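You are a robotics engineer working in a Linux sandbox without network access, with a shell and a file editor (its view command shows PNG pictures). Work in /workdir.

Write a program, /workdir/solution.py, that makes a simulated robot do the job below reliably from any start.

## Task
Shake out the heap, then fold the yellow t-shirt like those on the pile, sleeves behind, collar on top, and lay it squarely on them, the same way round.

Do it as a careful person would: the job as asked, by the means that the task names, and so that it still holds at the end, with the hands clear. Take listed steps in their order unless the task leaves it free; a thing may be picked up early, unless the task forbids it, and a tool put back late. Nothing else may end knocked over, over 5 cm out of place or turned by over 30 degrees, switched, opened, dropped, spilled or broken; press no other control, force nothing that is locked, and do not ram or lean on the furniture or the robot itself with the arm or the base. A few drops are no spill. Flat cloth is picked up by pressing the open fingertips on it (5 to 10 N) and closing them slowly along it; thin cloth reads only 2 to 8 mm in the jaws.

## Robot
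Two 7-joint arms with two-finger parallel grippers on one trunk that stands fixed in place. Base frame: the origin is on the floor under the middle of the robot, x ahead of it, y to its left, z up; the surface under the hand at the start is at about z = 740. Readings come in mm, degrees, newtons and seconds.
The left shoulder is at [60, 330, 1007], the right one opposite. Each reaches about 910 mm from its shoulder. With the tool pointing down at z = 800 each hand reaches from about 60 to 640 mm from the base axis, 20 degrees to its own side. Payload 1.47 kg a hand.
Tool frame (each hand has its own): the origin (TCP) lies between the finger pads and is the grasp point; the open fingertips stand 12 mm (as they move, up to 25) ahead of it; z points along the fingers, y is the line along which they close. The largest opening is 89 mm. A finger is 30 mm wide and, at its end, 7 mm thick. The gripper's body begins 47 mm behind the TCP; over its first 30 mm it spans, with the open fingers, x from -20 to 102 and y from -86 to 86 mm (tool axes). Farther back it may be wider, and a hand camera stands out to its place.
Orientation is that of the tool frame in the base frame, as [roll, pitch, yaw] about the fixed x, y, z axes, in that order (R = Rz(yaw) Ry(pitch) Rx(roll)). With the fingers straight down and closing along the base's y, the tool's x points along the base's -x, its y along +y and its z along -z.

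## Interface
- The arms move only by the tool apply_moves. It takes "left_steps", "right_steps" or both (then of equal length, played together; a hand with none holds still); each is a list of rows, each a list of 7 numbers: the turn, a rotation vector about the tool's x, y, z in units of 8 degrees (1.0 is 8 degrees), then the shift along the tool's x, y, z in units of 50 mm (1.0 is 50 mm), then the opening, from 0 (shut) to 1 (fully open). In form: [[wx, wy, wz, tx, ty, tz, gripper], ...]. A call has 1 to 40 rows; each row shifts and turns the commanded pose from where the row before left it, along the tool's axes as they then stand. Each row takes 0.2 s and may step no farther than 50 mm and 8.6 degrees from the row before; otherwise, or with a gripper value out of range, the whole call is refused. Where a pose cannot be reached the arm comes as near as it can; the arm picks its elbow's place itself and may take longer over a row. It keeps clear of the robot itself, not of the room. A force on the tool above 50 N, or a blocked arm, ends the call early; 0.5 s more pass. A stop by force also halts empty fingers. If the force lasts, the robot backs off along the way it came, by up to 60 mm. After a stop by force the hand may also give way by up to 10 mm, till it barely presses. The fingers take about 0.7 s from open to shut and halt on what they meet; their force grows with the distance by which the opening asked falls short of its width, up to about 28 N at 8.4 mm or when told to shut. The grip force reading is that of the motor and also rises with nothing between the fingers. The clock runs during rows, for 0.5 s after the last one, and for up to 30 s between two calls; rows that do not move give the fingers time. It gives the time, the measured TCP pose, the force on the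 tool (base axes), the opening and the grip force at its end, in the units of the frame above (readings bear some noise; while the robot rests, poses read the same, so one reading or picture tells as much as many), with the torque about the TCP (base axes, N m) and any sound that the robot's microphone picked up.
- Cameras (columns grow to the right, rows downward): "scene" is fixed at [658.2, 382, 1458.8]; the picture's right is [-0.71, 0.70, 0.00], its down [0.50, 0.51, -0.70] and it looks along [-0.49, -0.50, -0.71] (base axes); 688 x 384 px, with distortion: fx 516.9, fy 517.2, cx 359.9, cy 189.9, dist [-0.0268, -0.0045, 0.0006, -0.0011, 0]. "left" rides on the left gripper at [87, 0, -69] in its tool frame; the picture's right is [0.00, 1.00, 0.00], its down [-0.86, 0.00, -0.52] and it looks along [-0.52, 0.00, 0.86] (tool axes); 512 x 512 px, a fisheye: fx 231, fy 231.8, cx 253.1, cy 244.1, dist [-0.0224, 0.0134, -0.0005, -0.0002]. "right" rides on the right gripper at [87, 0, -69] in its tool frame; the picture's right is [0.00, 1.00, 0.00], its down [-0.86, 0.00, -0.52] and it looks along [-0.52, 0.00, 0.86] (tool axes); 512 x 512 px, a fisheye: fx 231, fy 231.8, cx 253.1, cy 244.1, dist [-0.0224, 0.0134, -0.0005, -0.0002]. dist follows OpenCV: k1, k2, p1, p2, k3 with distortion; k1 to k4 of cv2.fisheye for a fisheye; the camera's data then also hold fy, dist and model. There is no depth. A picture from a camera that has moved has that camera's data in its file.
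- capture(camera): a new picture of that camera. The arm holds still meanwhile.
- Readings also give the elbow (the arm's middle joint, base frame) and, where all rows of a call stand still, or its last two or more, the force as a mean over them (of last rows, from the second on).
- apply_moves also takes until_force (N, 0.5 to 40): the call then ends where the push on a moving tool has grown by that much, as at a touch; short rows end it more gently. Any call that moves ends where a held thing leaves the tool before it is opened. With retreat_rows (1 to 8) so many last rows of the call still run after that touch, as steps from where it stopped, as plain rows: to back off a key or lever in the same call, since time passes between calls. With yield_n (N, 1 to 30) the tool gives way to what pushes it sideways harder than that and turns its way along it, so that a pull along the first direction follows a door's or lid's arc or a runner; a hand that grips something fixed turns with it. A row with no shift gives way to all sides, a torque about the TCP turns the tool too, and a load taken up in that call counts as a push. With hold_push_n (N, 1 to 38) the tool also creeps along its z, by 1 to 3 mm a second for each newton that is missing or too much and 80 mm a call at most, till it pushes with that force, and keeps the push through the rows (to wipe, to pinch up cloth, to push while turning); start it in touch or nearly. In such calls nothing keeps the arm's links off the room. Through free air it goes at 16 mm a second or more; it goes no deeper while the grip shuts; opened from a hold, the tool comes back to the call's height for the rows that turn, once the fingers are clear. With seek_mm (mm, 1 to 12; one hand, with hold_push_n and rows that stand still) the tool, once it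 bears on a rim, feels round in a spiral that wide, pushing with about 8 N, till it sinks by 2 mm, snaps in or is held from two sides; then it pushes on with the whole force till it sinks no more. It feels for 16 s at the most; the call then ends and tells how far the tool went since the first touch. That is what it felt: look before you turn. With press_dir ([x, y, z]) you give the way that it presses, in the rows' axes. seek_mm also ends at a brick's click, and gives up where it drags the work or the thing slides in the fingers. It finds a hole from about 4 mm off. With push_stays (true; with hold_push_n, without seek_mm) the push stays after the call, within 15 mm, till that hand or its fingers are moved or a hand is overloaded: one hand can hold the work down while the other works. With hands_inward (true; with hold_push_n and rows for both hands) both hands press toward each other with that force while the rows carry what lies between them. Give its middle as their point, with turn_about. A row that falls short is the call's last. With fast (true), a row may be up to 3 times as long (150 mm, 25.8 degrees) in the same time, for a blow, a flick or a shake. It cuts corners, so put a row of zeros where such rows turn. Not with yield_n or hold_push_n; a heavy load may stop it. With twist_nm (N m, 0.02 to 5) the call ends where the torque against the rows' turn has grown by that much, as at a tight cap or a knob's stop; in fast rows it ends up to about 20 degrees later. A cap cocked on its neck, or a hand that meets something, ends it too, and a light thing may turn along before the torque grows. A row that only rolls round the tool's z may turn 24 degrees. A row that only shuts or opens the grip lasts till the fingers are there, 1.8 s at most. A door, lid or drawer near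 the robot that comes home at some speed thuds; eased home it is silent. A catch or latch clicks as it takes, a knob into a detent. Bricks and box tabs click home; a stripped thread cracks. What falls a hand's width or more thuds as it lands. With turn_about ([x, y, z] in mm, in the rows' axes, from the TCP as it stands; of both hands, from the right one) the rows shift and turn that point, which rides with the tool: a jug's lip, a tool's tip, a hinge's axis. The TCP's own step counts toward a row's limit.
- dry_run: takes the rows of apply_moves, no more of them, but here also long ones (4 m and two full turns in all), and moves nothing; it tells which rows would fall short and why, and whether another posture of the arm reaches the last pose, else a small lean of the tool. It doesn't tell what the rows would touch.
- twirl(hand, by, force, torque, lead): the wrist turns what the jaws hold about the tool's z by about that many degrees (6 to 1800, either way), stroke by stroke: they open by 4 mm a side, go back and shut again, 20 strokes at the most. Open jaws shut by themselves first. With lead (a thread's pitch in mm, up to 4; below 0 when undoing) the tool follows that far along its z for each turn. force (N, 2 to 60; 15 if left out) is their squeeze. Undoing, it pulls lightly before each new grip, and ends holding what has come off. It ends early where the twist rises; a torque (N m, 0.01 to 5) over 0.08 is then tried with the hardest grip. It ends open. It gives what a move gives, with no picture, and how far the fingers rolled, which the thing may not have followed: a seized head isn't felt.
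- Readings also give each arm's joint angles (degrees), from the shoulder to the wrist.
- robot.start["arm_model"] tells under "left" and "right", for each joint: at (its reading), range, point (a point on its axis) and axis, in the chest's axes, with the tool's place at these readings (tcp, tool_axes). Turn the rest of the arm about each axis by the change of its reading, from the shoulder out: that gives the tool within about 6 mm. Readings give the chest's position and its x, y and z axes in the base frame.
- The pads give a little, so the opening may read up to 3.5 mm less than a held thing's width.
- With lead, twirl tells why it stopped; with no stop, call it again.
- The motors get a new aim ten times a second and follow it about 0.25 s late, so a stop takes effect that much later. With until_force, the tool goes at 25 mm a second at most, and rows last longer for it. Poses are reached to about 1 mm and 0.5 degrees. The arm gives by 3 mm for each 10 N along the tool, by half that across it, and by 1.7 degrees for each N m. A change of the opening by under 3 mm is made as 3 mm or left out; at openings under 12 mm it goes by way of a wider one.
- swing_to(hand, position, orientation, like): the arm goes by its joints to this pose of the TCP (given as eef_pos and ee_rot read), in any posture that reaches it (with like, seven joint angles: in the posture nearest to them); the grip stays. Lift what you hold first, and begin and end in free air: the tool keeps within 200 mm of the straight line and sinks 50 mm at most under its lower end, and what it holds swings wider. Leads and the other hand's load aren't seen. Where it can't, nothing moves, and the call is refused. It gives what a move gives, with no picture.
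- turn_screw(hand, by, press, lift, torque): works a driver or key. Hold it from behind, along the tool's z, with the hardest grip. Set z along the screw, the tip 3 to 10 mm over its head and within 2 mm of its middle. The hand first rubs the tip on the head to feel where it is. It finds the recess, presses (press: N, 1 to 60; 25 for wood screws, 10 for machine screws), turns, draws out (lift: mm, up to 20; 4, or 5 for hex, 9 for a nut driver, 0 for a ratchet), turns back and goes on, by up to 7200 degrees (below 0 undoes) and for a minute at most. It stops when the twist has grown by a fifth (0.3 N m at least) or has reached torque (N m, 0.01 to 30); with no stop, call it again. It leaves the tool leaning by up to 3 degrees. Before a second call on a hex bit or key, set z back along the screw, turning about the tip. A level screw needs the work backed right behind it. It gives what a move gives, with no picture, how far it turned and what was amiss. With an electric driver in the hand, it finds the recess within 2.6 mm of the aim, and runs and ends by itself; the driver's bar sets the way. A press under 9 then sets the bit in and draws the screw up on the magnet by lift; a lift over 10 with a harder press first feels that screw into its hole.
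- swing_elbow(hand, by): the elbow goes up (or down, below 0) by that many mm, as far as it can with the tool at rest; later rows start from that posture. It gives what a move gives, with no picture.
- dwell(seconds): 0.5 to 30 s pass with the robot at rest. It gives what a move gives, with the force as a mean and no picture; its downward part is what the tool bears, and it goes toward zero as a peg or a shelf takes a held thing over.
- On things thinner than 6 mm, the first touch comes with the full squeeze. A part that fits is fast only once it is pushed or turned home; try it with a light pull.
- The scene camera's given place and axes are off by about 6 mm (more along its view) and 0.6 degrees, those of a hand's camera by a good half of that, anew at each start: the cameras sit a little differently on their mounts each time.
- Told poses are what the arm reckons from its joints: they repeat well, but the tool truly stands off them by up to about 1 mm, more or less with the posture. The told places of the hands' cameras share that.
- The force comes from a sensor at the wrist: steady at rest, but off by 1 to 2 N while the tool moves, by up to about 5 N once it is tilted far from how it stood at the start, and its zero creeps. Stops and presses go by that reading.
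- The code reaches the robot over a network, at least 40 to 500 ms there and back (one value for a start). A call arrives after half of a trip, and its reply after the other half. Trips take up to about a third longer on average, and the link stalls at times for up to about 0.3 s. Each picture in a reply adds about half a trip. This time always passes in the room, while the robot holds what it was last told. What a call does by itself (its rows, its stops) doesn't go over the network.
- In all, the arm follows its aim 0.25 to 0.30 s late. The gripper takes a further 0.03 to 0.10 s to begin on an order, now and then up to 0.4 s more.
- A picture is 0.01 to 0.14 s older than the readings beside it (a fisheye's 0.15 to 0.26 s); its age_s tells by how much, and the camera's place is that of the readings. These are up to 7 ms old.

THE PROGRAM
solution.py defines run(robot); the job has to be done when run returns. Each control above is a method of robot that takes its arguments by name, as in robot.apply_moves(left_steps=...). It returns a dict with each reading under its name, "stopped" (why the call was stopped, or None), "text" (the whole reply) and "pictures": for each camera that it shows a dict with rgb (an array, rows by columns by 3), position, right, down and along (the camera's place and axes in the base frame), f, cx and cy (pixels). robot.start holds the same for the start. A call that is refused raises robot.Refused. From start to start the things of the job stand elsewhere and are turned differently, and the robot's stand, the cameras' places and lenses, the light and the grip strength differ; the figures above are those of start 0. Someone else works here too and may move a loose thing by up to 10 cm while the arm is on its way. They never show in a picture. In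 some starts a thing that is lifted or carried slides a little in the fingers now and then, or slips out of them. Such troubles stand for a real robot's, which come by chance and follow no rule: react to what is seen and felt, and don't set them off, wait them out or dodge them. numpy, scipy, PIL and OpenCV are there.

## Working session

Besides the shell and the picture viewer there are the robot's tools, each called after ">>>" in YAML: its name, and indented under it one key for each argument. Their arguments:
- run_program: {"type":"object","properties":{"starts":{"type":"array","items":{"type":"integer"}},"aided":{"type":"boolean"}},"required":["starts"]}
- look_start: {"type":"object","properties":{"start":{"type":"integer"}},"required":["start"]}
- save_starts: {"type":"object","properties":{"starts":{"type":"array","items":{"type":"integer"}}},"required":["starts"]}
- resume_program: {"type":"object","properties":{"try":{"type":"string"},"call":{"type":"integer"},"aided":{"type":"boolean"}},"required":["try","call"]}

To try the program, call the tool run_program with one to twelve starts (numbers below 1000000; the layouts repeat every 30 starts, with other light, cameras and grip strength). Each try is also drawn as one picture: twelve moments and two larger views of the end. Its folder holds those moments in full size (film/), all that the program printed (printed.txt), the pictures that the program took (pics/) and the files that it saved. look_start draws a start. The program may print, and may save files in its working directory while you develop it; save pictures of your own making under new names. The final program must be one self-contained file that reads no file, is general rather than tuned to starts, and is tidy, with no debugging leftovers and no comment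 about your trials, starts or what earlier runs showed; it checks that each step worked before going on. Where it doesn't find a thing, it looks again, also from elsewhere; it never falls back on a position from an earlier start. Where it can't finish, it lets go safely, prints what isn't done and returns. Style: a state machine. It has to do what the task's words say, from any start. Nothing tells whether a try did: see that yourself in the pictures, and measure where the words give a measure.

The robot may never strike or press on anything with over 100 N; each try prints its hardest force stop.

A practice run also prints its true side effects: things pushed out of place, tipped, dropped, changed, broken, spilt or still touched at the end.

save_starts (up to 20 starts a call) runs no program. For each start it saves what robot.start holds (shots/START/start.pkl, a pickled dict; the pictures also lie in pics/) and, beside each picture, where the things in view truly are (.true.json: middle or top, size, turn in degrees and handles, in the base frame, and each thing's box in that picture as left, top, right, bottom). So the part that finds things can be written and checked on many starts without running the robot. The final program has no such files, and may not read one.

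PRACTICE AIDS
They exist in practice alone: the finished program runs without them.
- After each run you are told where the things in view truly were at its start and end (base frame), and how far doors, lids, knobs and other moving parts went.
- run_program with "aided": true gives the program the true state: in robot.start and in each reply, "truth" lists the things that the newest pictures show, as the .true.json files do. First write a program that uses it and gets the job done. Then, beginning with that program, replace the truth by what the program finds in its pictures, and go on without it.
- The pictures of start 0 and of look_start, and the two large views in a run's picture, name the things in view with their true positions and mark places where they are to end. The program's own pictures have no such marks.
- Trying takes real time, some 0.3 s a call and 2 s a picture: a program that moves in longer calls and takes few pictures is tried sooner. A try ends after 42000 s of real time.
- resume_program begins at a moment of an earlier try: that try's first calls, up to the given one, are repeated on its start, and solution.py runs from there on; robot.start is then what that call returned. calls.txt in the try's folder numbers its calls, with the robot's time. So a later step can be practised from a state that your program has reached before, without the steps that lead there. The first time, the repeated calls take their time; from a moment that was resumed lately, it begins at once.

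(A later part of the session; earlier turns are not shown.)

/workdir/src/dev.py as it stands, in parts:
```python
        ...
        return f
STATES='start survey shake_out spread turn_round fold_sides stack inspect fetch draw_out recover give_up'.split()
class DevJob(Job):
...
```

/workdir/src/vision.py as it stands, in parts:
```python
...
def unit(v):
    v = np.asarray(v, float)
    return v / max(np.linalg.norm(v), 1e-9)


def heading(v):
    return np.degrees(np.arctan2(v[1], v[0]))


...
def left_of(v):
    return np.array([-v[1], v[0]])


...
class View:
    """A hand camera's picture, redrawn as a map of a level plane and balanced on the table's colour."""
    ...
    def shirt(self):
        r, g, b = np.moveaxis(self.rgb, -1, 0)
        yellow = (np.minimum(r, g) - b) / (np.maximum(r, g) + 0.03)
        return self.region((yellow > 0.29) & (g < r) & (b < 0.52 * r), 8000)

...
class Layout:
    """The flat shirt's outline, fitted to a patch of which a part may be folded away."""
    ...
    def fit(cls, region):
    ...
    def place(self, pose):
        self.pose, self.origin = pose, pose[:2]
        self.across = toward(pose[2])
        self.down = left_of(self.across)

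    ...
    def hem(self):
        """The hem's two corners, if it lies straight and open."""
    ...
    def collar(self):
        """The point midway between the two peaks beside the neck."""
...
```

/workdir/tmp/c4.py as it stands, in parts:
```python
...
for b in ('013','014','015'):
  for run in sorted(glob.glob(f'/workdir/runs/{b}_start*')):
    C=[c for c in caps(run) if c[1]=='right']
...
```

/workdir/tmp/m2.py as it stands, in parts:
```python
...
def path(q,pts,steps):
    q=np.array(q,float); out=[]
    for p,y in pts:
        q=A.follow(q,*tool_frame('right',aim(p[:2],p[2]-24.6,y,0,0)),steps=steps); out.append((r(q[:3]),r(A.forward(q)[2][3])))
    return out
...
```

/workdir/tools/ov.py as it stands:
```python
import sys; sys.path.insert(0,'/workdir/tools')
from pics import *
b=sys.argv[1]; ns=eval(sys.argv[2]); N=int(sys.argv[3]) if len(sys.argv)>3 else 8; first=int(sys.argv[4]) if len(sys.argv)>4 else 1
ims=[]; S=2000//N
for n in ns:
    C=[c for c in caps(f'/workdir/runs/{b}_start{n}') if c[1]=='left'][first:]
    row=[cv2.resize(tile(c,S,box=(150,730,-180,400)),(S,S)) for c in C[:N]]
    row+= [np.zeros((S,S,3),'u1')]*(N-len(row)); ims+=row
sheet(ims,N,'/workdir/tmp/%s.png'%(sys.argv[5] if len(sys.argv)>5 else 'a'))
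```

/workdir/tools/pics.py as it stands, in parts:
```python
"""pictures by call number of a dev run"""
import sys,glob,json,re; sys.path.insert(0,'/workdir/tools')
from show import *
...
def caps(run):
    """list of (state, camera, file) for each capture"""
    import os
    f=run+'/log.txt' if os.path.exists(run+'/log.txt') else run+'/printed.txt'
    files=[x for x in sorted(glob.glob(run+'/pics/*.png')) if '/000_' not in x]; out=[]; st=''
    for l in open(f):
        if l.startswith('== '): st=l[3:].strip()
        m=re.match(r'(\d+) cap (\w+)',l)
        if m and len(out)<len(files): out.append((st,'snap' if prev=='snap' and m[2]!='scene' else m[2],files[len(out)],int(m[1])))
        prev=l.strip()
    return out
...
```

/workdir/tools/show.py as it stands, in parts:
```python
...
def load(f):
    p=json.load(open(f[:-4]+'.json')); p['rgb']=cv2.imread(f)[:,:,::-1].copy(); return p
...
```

View /workdir/tmp/a.png

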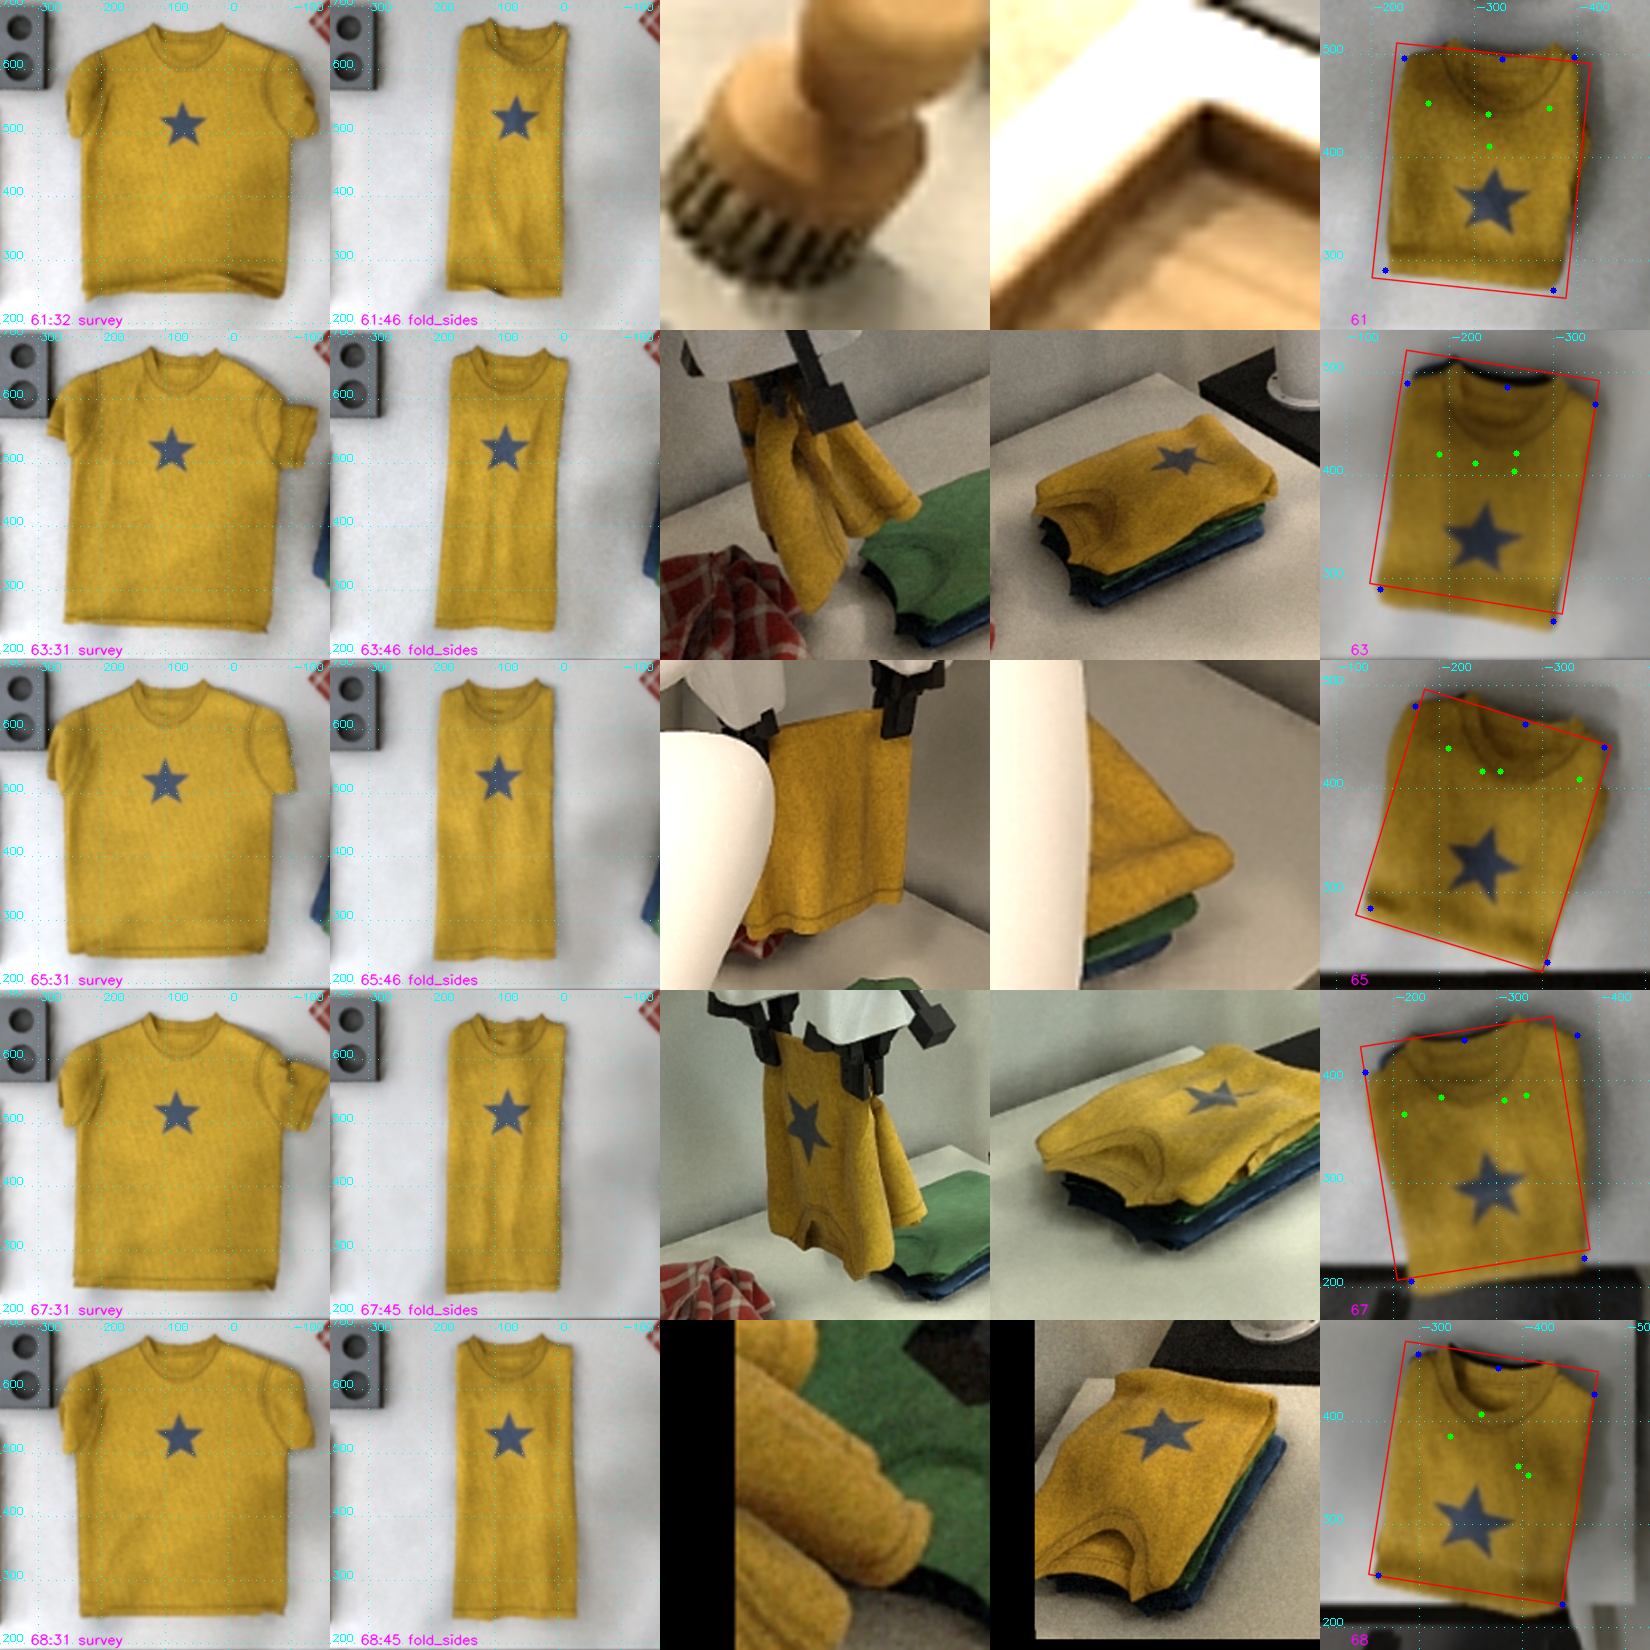

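View /workdir/tmp/b.png

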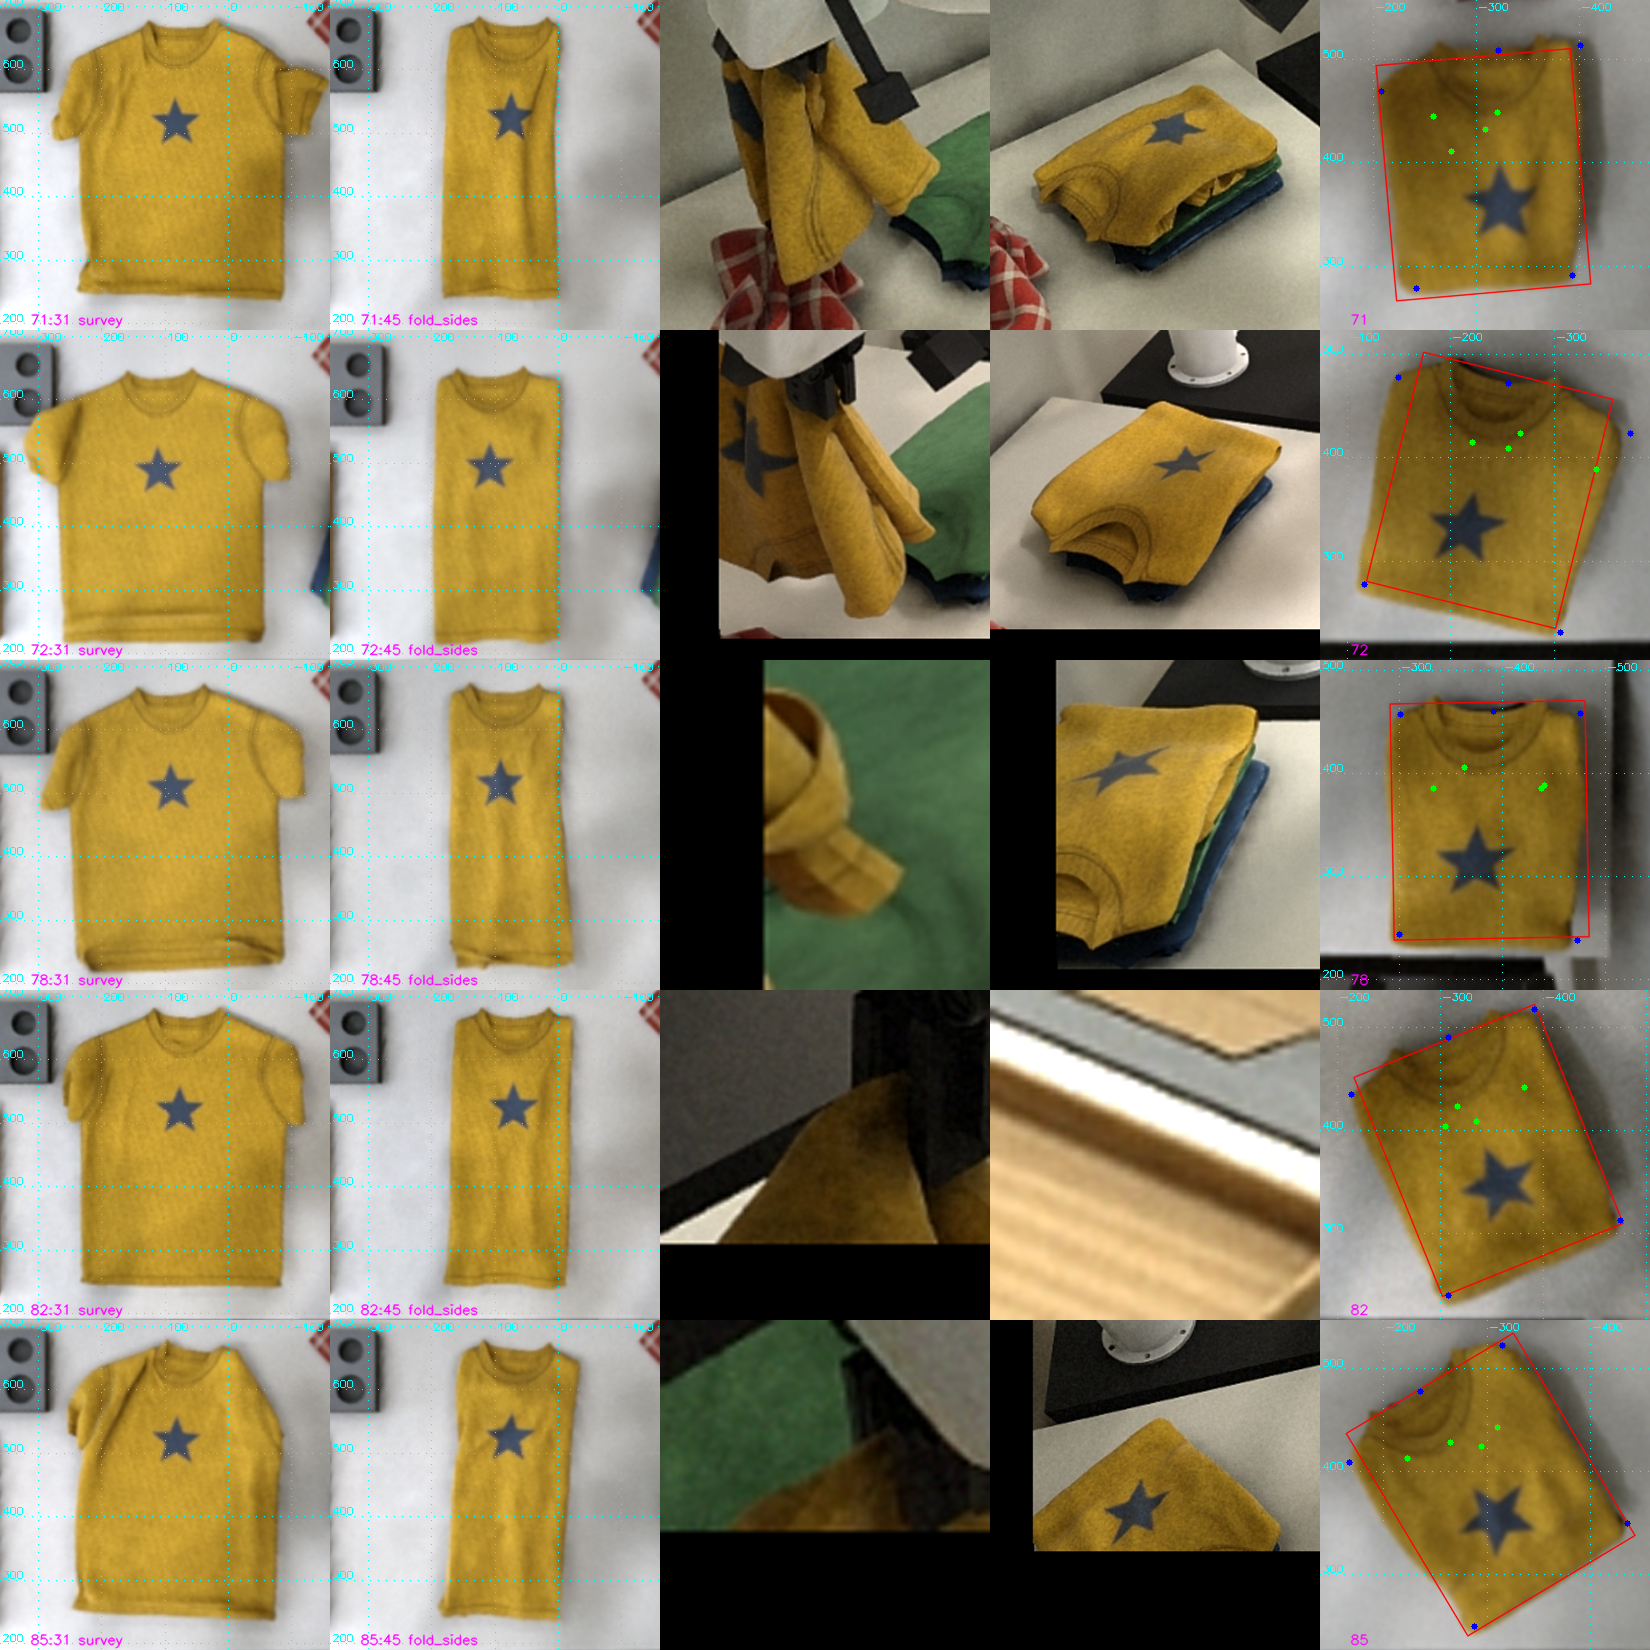

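```bash
cd /workdir; cat > tmp/c5.py <<'E'
import sys; sys.path.insert(0,'/workdir/tools')
from pics import *
def edge(R,o,ac,dn,v,side):
    e=(R.edge-o)@np.array([ac,dn]).T; s=e[np.abs(e[:,1]-v)<8][:,0]*side
    return s.max() if len(s) else np.nan
for b in sys.argv[1].split(','):
  for run in sorted(glob.glob(f'/workdir/runs/{b}_start*')):
    C=[c for c in caps(run) if c[1]=='left']; i=[k for k,c in enumerate(C) if c[0]=='fold_sides']
    if len(i)<2: continue
    t=open(run+'/log.txt').read(); cr=[np.array(eval(x)) for x in re.findall(r'crease (\[\[.*\]\])',t)]; out=[]
    R=View(load(C[i[0]-1][2])).shirt(); L=Layout.fit(R); c0=L.collar(); hem=L.hem(); dn=unit(np.mean(hem,0)-c0); ac=-left_of(dn)
    out.append('hem %d len %d'%(np.linalg.norm(hem[0]-hem[1]),np.linalg.norm(np.mean(hem,0)-c0)))
    for j,k in enumerate(i[:2]):
        R=View(load(C[k][2])).shirt(); L.region=R; L.place(np.r_[c0 if j==0 else c,heading(ac)]); 
        if j==0: L.place(np.r_[c0+8*ac,heading(ac)])
        c=L.collar()
        rgb=R.view.rgb; m=(R.distance.values<-12)&(rgb[...,2]>.9*rgb[...,0]); star=R.view.xy[m].mean(0)
        out.append('| collar moved %+.0f star %+.0f'%((c-c0)@ac,(star-c)@ac))
        out.append(str([[int(np.nan_to_num(edge(R,c,ac,dn,vv,sd))) for vv in (50,140,228,385)] for sd in (1,-1)[:j+1]]).replace(' ',''))
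    print(run[-11:],*out)
E
python tmp/c5.py 017; python tools/ov.py 017 "(79,83)" 7 0 a; cut -c1-175 runs/017_start83/log.txt | grep -v "     T" | tail -75
```

```text
017_start61 hem 299 len 425 | collar moved +11 star +4 [[97,96,98,96]] | collar moved -8 star +10 [[98,103,107,113],[67,63,64,67]]
017_start63 hem 308 len 434 | collar moved +7 star +3 [[97,90,92,94]] | collar moved +4 star -1 [[90,86,85,89],[89,85,85,97]]
017_start65 hem 299 len 423 | collar moved +7 star +5 [[95,96,93,94]] | collar moved -4 star +5 [[96,97,98,99],[79,80,79,86]]
017_start67 hem 306 len 426 | collar moved +11 star +4 [[93,90,92,95]] | collar moved +6 star -2 [[92,89,88,86],[88,84,85,92]]
017_start68 hem 311 len 433 | collar moved +9 star +1 [[85,82,82,87]] | collar moved +6 star -3 [[78,79,79,84],[101,100,104,105]]
017_start71 hem 312 len 427 | collar moved +13 star +4 [[97,99,100,102]] | collar moved -2 star +3 [[100,103,107,107],[71,66,65,72]]
017_start72 hem 302 len 418 | collar moved +11 star +0 [[79,80,81,83]] | collar moved -0 star +2 [[84,85,90,90],[109,106,103,103]]
017_start78 hem 304 len 430 | collar moved +11 star +4 [[86,82,86,88]] | collar moved -4 star +12 [[85,87,93,98],[89,81,82,87]]
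017_start82 hem 304 len 428 | collar moved +11 star +3 [[90,90,91,94]] | collar moved +2 star -1 [[93,95,96,94],[90,88,90,89]]
017_start85 hem 307 len 420 | collar moved +21 star +15 [[88,85,85,83]] | collar moved +22 star -4 [[86,78,76,69],[101,99,103,107]]
== shake_out
15 ap8 t=37.6 l[400,186,770] F[0,1,4] g31.9|r[342,-4,770] F[0,0,1] g32.3 e[172,-267,1276] j[17,16,31] m[80,96]  
16 ap8 t=39.9 l[394,174,770] F[2,2,7] g0.0|r[340,10,769] F[0,-2,6] g1.7 e[177,-261,1272] j[19,18,30] m[53,148]  
17 ap4 t=41.4 l[397,179,770] F[0,0,4] g32.3|r[340,11,769] F[0,-1,6] g1.7 e[177,-261,1272] j[19,18,30] m[55,154]  
18 ap8 t=43.7 l[392,167,769] F[2,2,13] g2.1|r[340,11,769] F[0,-1,6] g1.7 e[177,-261,1272] j[19,18,30] m[48,154]  
19 ap8 t=45.0 l[389,167,893] F[0,0,0] g0.4|r[339,10,896] F[0,0,0] g1.7 e[91,-290,1300] j[14,0,36] m[43,122] stopped in row 3 (left hand): the held thing left  
MISHAP the cloth slipped out of a hand
== recover
20 ap3 t=46.7 l[389,161,894] F[0,0,0] g31.5|r[349,-15,895] F[0,0,0] g1.7 e[79,-295,1302] j[13,-3,34] m[47,120]  
21 ap3 t=48.8 l[390,300,894] F[0,0,0] g31.5|r[349,-15,895] F[0,0,0] g1.7 e[79,-295,1302] j[13,-3,34] m[62,120]  
== draw_out
22 ap10 t=52.5 l[390,391,1160] F[0,0,0] g31.5|r[511,92,1272] F[0,0,0] g1.7 e[178,-255,1270] j[20,19,34] m[200,108]  
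23 ap24 t=58.0 l[390,390,1160] F[0,0,0] g31.5|r[270,100,789] F[0,0,0] g1.7 e[176,-230,1263] j[29,22,35] m[187,160]  
24 ap2 t=59.5 l[390,390,1173] F[0,0,0] g19.5|r[270,100,803] F[0,0,0] g19.5 e[169,-236,1268] j[28,20,36] m[259,179]  
== survey
25 ap6 t=62.2 l[391,112,1160] F[0,0,0] g32.3|r[420,-198,1124] F[0,0,0] g31.9 e[18,-322,1302] j[5,-18,12] m[192,92]  
26 cap left
   fit 349 area 448 [521, 11, 5] front False hem None [[5, 0, 0, 0], [10, 0, 0, 0]]
== shake_out
27 ap9 t=66.3 l[674,121,771] F[0,0,0] g32.3|r[289,98,770] F[0,0,0] g31.9 e[182,-219,1255] j[34,24,28] m[67,93]  
28 ap8 t=68.6 l[661,119,767] F[1,-1,5] g0.4|r[304,99,768] F[-2,0,7] g2.3 e[188,-216,1250] j[34,26,27] m[94,196]  
29 ap4 t=70.1 l[666,121,768] F[1,0,3] g31.5|r[304,100,768] F[-2,0,7] g2.3 e[188,-216,1250] j[34,26,27] m[90,199]  
30 ap8 t=72.4 l[654,120,767] F[2,0,8] g0.8|r[304,100,768] F[-1,0,7] g2.3 e[188,-216,1250] j[34,26,27] m[97,199]  
31 ap9 t=75.0 l[480,275,1157] F[0,0,0] g0.4|r[482,-78,1156] F[0,0,0] g2.3 e[136,-295,1293] j[12,6,21] m[63,119]  
MISHAP the cloth slipped out of a hand
== recover
32 ap2 t=76.5 l[480,275,1156] F[0,0,0] g32.3|r[482,-78,1155] F[0,0,0] g2.3 e[136,-295,1293] j[12,6,21] m[232,120]  
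33 ap1 t=77.3 l[480,300,1155] F[0,0,0] g32.3|r[482,-78,1155] F[0,0,0] g2.3 e[136,-295,1293] j[12,6,21] m[232,120]  
== draw_out
34 ap7 t=79.4 l[390,390,1159] F[0,0,0] g32.3|r[512,92,1271] F[0,0,-1] g2.3 e[171,-252,1272] j[25,18,26] m[225,120]  
35 ap24 t=84.9 l[390,390,1159] F[0,0,0] g32.3|r[271,101,790] F[0,0,0] g2.3 e[163,-224,1265] j[37,20,28] m[186,164]  
36 ap2 t=86.2 l[390,390,1172] F[0,0,0] g19.1|r[270,100,803] F[0,0,0] g19.5 e[156,-230,1270] j[36,18,28] m[259,185]  
== survey
37 ap6 t=88.9 l[391,112,1159] F[0,0,0] g31.5|r[420,-199,1124] F[0,0,0] g32.3 e[22,-334,1302] j[13,-18,6] m[192,79]  
38 sw0 t=90.8 l[391,112,1159] F[0,0,0] g31.5|r[420,-199,1125] F[0,0,0] g32.3 e[16,-317,1301] j[1,-18,15]   
39 sw0 t=92.8 l[390,110,1160] F[0,-1,0] g31.5|r[420,-200,1125] F[0,0,0] g32.3 e[16,-317,1301] j[1,-18,15]   
40 cap left
   fit 351 area 496 [249, 193, 269] front False hem None [[2, 0, 10, 10], [0, 0, 0, 0]]
== shake_out
41 ap9 t=96.0 l[263,113,770] F[0,0,0] g31.5|r[657,46,771] F[0,0,0] g32.3 e[316,-206,1094] j[22,64,20] m[165,98]  
42 ap8 t=98.3 l[278,110,768] F[-1,0,8] g2.7|r[647,55,766] F[1,0,6] g0.0 e[314,-202,1095] j[23,63,20] m[195,210]  
43 ap5 t=100.1 l[278,110,768] F[-1,0,8] g2.7|r[652,52,768] F[1,0,3] g31.9 e[316,-203,1091] j[23,64,20] m[196,205]  
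44 ap8 t=102.3 l[278,110,768] F[-1,0,8] g2.7|r[640,60,767] F[1,0,8] g0.0 e[313,-199,1094] j[24,63,20] m[192,212]  
45 ap4 t=103.8 l[278,110,768] F[-1,0,7] g2.7|r[648,54,767] F[1,0,4] g31.9 e[315,-200,1090] j[23,64,20] m[191,207]  
46 ap8 t=106.0 l[278,110,768] F[-1,0,7] g2.7|r[639,62,767] F[1,-1,9] g7.1 e[312,-198,1094] j[24,64,20] m[190,214]  
47 ap9 t=107.6 l[289,119,918] F[0,0,0] g2.7|r[627,54,915] F[0,0,0] g0.0 e[285,-215,1165] j[23,48,21] m[155,120] stopped in row 4 (right hand): the held thing left 
MISHAP the cloth slipped out of a hand
== recover
48 ap2 t=109.0 l[289,119,918] F[0,0,0] g2.7|r[628,54,915] F[0,0,0] g31.9 e[285,-214,1163] j[23,49,21] m[164,200]  
49 ap3 t=110.3 l[295,268,917] F[0,0,0] g2.7|r[628,54,915] F[0,0,0] g31.9 e[285,-214,1163] j[23,49,21] m[164,201]  
== draw_out
50 ap14 t=113.9 l[515,102,1275] F[0,0,0] g2.7|r[420,-300,1124] F[0,0,0] g31.9 e[1,-318,1298] j[-5,-22,7] m[216,96]  
51 ap24 t=119.4 l[270,100,790] F[0,0,0] g2.7|r[420,-300,1124] F[0,0,0] g31.9 e[0,-318,1298] j[-5,-22,7] m[291,97]  
52 ap2 t=120.7 l[270,100,805] F[0,0,0] g19.5|r[420,-300,1138] F[0,0,0] g19.1 e[4,-319,1299] j[-5,-21,7] m[350,96]  
== survey
53 ap5 t=122.4 l[390,110,1160] F[1,0,0] g31.9|r[420,-200,1125] F[0,0,0] g31.9 e[16,-315,1301] j[0,-18,16] m[194,96]  
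54 cap left
   fit 378 area 519 [260, 213, 265] front False hem None [[3, 0, 10, 10], [0, 0, 0, 0]]
== shake_out
55 ap9 t=125.8 l[666,156,771] F[1,0,0] g31.5|r[270,104,770] F[0,0,0] g31.9 e[187,-221,1253] j[31,25,33] m[79,100]  
56 ap8 t=128.1 l[656,149,769] F[2,1,6] g2.3|r[285,106,766] F[-2,0,7] g2.7 e[193,-218,1248] j[31,27,32] m[107,194]  
57 ap9 t=130.8 l[480,288,1156] F[0,0,0] g2.1|r[483,-88,1154] F[0,0,0] g2.7 e[133,-299,1294] j[6,6,26] m[63,115]  
58 ap1 t=131.7 l[480,293,1155] F[0,-1,0] g2.1|r[482,-92,1155] F[0,0,0] g2.7 e[131,-300,1295] j[6,5,25] m[254,115]  
59 ap9 t=134.3 l[479,287,1156] F[0,0,0] g2.1|r[480,-88,1155] F[0,0,0] g2.7 e[127,-300,1295] j[7,4,25] m[255,112]  
60 ap12 t=137.1 l[480,328,1155] F[0,-3,0] g2.1|r[480,-129,1155] F[0,2,0] g2.7 e[108,-307,1300] j[4,0,22] m[255,106] stopped in row 11 (right hand): the force on the t 
61 ap24 t=142.8 l[284,287,824] F[1,0,0] g2.1|r[281,-90,824] F[0,0,0] g2.7 e[23,-312,1302] j[17,-14,32] m[254,105]  
62 ap2 t=144.0 l[285,287,838] F[1,0,0] g19.9|r[281,-90,839] F[0,0,0] g19.5 e[9,-318,1300] j[18,-17,31] m[253,98]  
== survey
63 ap5 t=145.9 l[390,110,1159] F[0,0,0] g31.9|r[420,-201,1125] F[0,0,0] g31.9 e[17,-324,1301] j[6,-18,11] m[194,81]  
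64 sw0 t=147.0 l[390,110,1160] F[0,0,0] g31.9|r[420,-201,1125] F[0,0,0] g31.9 e[17,-324,1302] j[6,-18,11]   
65 cap left
   fit 346 area 535 [255, -120, -1] front False hem None [[3, 0, 9, 6], [0, 0, 0, 0]]
== shake_out
66 ap8 t=149.9 l[423,119,781] F[0,0,-1] g31.9|r[290,-124,785] F[0,-1,1] g31.9 e[50,-300,1303] j[8,-9,37] m[100,89] stopped in row 8 (right hand): the force on the to 
MISHAP a move ended early
```

View /workdir/tmp/a.png

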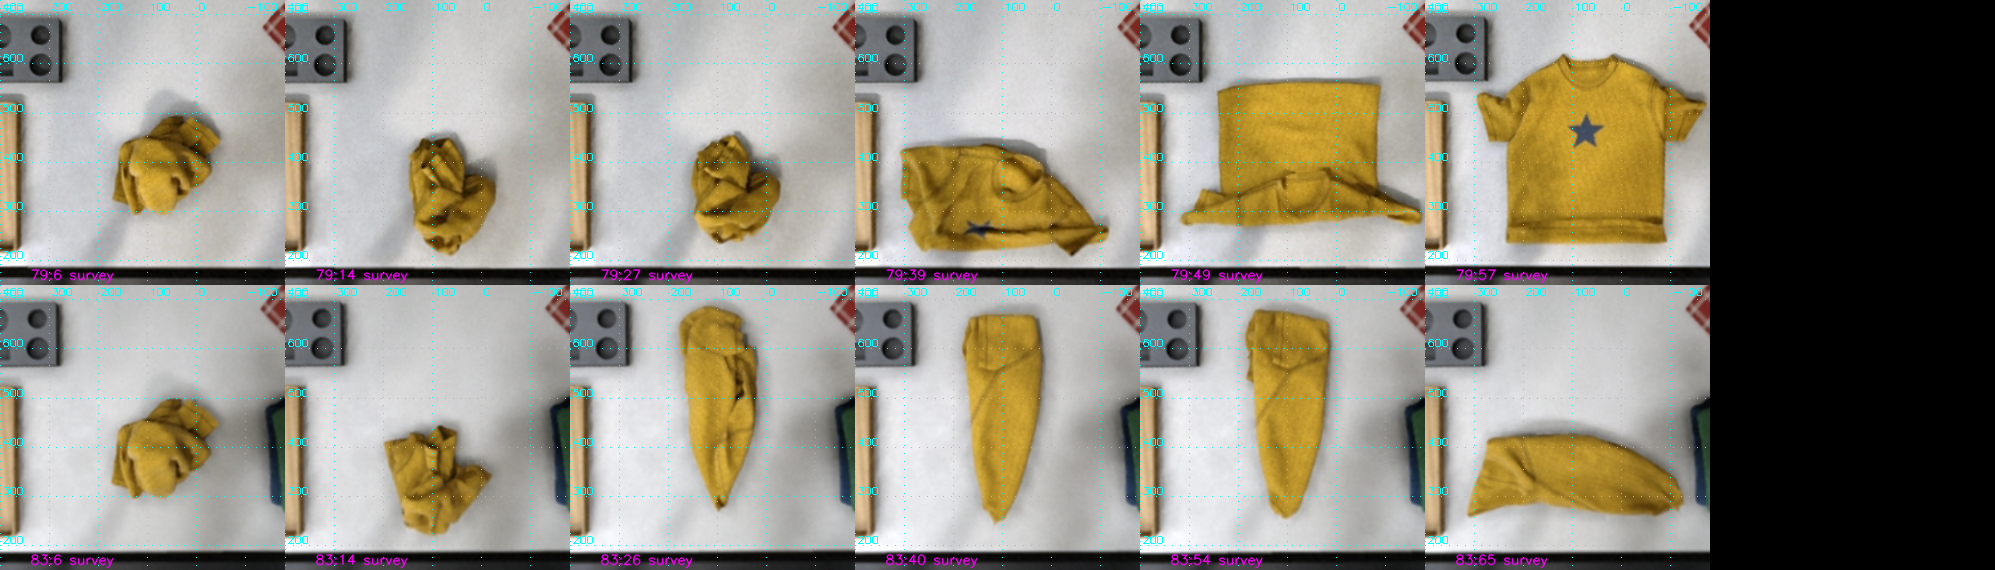

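```bash
cd /workdir; cat > tmp/c6.py <<'E'
import sys; sys.path.insert(0,'/workdir/tools')
from pics import *
for b in sys.argv[1].split(','):
  for run in sorted(glob.glob(f'/workdir/runs/{b}_start*')):
    C=[c for c in caps(run) if c[1]=='left']; i=[k for k,c in enumerate(C) if c[0]=='fold_sides']
    if len(i)<2: continue
    t=open(run+'/log.txt').read(); out=[]
    for k in (i[0]-1,):
        T=np.array(eval(re.search(r'\n%d cap left\n +T (\[\[.*?\]\])'%C[k][3],t)[1]))
        R=View(load(C[k][2])).shirt(); L=Layout.fit(R); c0=L.collar(); hem=np.array(L.hem())
        print(run[-11:],'collar err',(c0-T[4,:2]).round(),'hem err',(hem.mean(0)-T[:2,:2].mean(0)).round())
E
python tmp/c6.py 017; grep -A1 "cap left" runs/017_start83/log.txt | grep "  T" | cut -c1-130;  grep -A1 "cap left" runs/017_start79/log.txt | grep "  T" | cut -c1-130; grep -v "  T" runs/017_start79/log.txt | sed -n '18,50p' | cut -c1-130
```

```text
017_start61 collar err [13.  4.] hem err [5. 3.]
017_start63 collar err [18.  0.] hem err [ 4. -0.]
017_start65 collar err [15.  5.] hem err [-1.  6.]
017_start67 collar err [13.  2.] hem err [ 4. -3.]
017_start68 collar err [19. -4.] hem err [ 7. -4.]
017_start71 collar err [10.  8.] hem err [-0.  2.]
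017_start72 collar err [ 4. -3.] hem err [ 3. -8.]
017_start78 collar err [10.  1.] hem err [-9. -5.]
017_start82 collar err [11.  5.] hem err [3. 0.]
017_start85 collar err [9. 0.] hem err [2. 2.]
     T [[317, 72, 741], [389, 80, 741], [445, -22, 741], [341, 153, 741], [480, 54, 745]] 0.21 851.0 C [[295, 127, 744], [444, -41
     T [[382, 80, 742], [327, 109, 760], [428, 80, 741], [397, 106, 741], [403, 172, 756]] 0.2 826.0 C [[239, 134, 763], [342, -17
     T [[399, 92, 759], [411, 62, 747], [661, 61, 746], [541, 41, 741], [595, 136, 757]] 0.3 803.0 C [[272, 102, 752], [279, 85, 7
     T [[364, 153, 757], [393, 140, 756], [557, 157, 754], [654, 134, 775], [570, 116, 742]] 0.34 798.0 C [[244, 118, 755], [253, 
     T [[385, 124, 758], [408, 131, 758], [580, 166, 752], [660, 110, 774], [594, 115, 742]] 0.36 799.0 C [[265, 126, 748], [269, 
     T [[305, -2, 745], [305, 16, 742], [415, 149, 741], [346, 280, 770], [348, 284, 743]] 0.37 789.0 C [[267, 303, 767], [271, -1
     T [[317, 72, 741], [389, 80, 741], [445, -22, 741], [341, 153, 741], [480, 54, 745]] 0.21 851.0 C [[295, 127, 744], [444, -41
     T [[361, 27, 747], [331, 72, 760], [443, 72, 742], [356, 31, 741], [425, 142, 755]] 0.19 832.0 C [[227, 71, 775], [356, -22, 
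     T [[364, 28, 746], [338, 74, 761], [448, 70, 741], [359, 33, 741], [424, 134, 748]] 0.18 830.0 C [[247, 98, 756], [359, -21, 
     T [[401, 259, 749], [419, 116, 742], [263, -105, 749], [426, 301, 753], [415, 53, 764]] 0.47 782.0 C [[241, 278, 754], [244, 
     T [[521, 241, 742], [533, -59, 742], [289, -156, 758], [293, 314, 759], [380, 72, 748]] 0.64 773.0 C [[274, 314, 747], [281, 
     T [[268, 239, 749], [282, -71, 756], [522, -147, 755], [540, 288, 745], [604, 75, 742]] 0.82 768.0 C [[239, 240, 750], [245, 
12 ap2 t=31.7 l[269,75,801] F[0,0,0] g19.3|r[420,-301,1138] F[0,0,0] g20.0 e[4,-323,1299] j[-2,-21,5] m[328,92]  
== survey
13 ap5 t=33.5 l[390,109,1157] F[0,0,0] g32.4|r[420,-201,1125] F[0,0,0] g32.0 e[17,-318,1301] j[2,-18,14] m[194,92]  
14 cap left
   fit 276 area 279 [168, 97, 215] front False hem None [[0, 0, 0, 0], [8, 9, 0, 0]]
== shake_out
15 ap9 t=38.2 l[435,116,770] F[1,0,4] g32.8|r[226,64,771] F[-1,0,1] g31.7 e[193,-259,1264] j[12,23,53] m[62,97]  
16 ap8 t=40.6 l[424,110,770] F[2,1,8] g3.2|r[240,68,768] F[-2,0,6] g0.0 e[200,-256,1259] j[13,25,51] m[40,156]  
17 ap4 t=42.2 l[423,110,770] F[1,1,8] g3.2|r[232,66,769] F[-1,0,3] g32.0 e[187,-254,1265] j[15,22,49] m[43,147]  
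18 ap8 t=44.5 l[423,110,770] F[2,1,8] g3.2|r[245,71,768] F[-2,-1,11] g0.0 e[194,-251,1261] j[16,24,47] m[37,161]  
19 ap4 t=46.1 l[423,110,770] F[1,1,8] g3.2|r[236,67,768] F[-1,0,4] g32.4 e[188,-251,1264] j[17,23,48] m[37,152]  
20 ap8 t=48.8 l[424,109,771] F[0,1,3] g2.9|r[250,72,768] F[-1,-1,3] g0.0 e[194,-249,1260] j[17,24,46] m[32,162] stopped in row 8 (
21 ap2 t=50.4 l[424,110,771] F[1,0,3] g31.7|r[250,72,768] F[-1,0,4] g32.0 e[193,-249,1261] j[17,24,46] m[33,165]  
MISHAP a pinch took no cloth
== recover
22 ap5 t=52.4 l[419,110,894] F[0,0,0] g31.7|r[271,39,893] F[0,0,0] g32.0 e[55,-284,1301] j[-1,-6,61] m[33,131]  
23 ap3 t=54.6 l[420,259,894] F[0,0,0] g31.7|r[271,39,893] F[0,0,0] g32.0 e[56,-284,1301] j[-1,-6,61] m[41,131]  
== survey
24 ap3 t=56.0 l[391,328,1158] F[0,0,0] g31.7|r[271,39,893] F[0,0,0] g32.0 e[56,-284,1301] j[-1,-6,61] m[150,131]  
25 sw0 t=59.2 l[391,329,1160] F[0,0,0] g31.7|r[420,-200,1125] F[0,0,0] g32.0 e[15,-314,1301] j[-1,-18,17]   
26 sw0 t=61.5 l[390,110,1160] F[0,0,0] g31.7|r[420,-200,1124] F[0,0,0] g32.0 e[16,-314,1301] j[-1,-18,17]   
27 cap left
   fit 225 area 266 [513, 132, 155] front False hem None [[8, 8, 1, 0], [0, 0, 0, 0]]
== shake_out
28 ap8 t=65.0 l[250,92,771] F[0,0,1] g31.7|r[441,69,770] F[0,0,0] g32.0 e[241,-231,1222] j[22,34,26] m[73,101]  
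29 ap8 t=67.5 l[265,88,769] F[-2,0,6] g1.6|r[428,75,767] F[2,-1,6] g2.0 e[238,-228,1223] j[23,34,26] m[45,184]  
30 ap8 t=70.7 l[479,155,1158] F[0,0,0] g2.0|r[479,-8,1155] F[0,0,0] g2.0 e[171,-268,1276] j[20,16,23] m[3,141]  
31 ap17 t=75.1 l[480,239,1158] F[0,0,0] g2.0|r[479,-92,1155] F[0,0,0] g2.0 e[126,-299,1296] j[12,4,18] m[44,117]  
32 ap9 t=78.5 l[480,236,1158] F[0,0,0] g2.0|r[479,-85,1155] F[0,0,0] g2.0 e[128,-297,1295] j[13,5,19] m[200,113]  
33 ap17 t=81.1 l[480,271,1158] F[0,-2,0] g2.0|r[479,-119,1156] F[0,2,0] g2.0 e[112,-305,1299] j[11,1,16] m[200,101] stopped in row
34 ap25 t=87.0 l[259,266,779] F[1,-2,1] g2.0|r[256,-115,779] F[0,1,0] g2.0 e[40,-312,1303] j[23,-11,28] m[256,101]  
35 ap2 t=88.4 l[259,266,792] F[0,0,0] g20.0|r[256,-114,793] F[0,0,0] g19.3 e[24,-320,1302] j[24,-15,27] m[256,95]  
== survey
```

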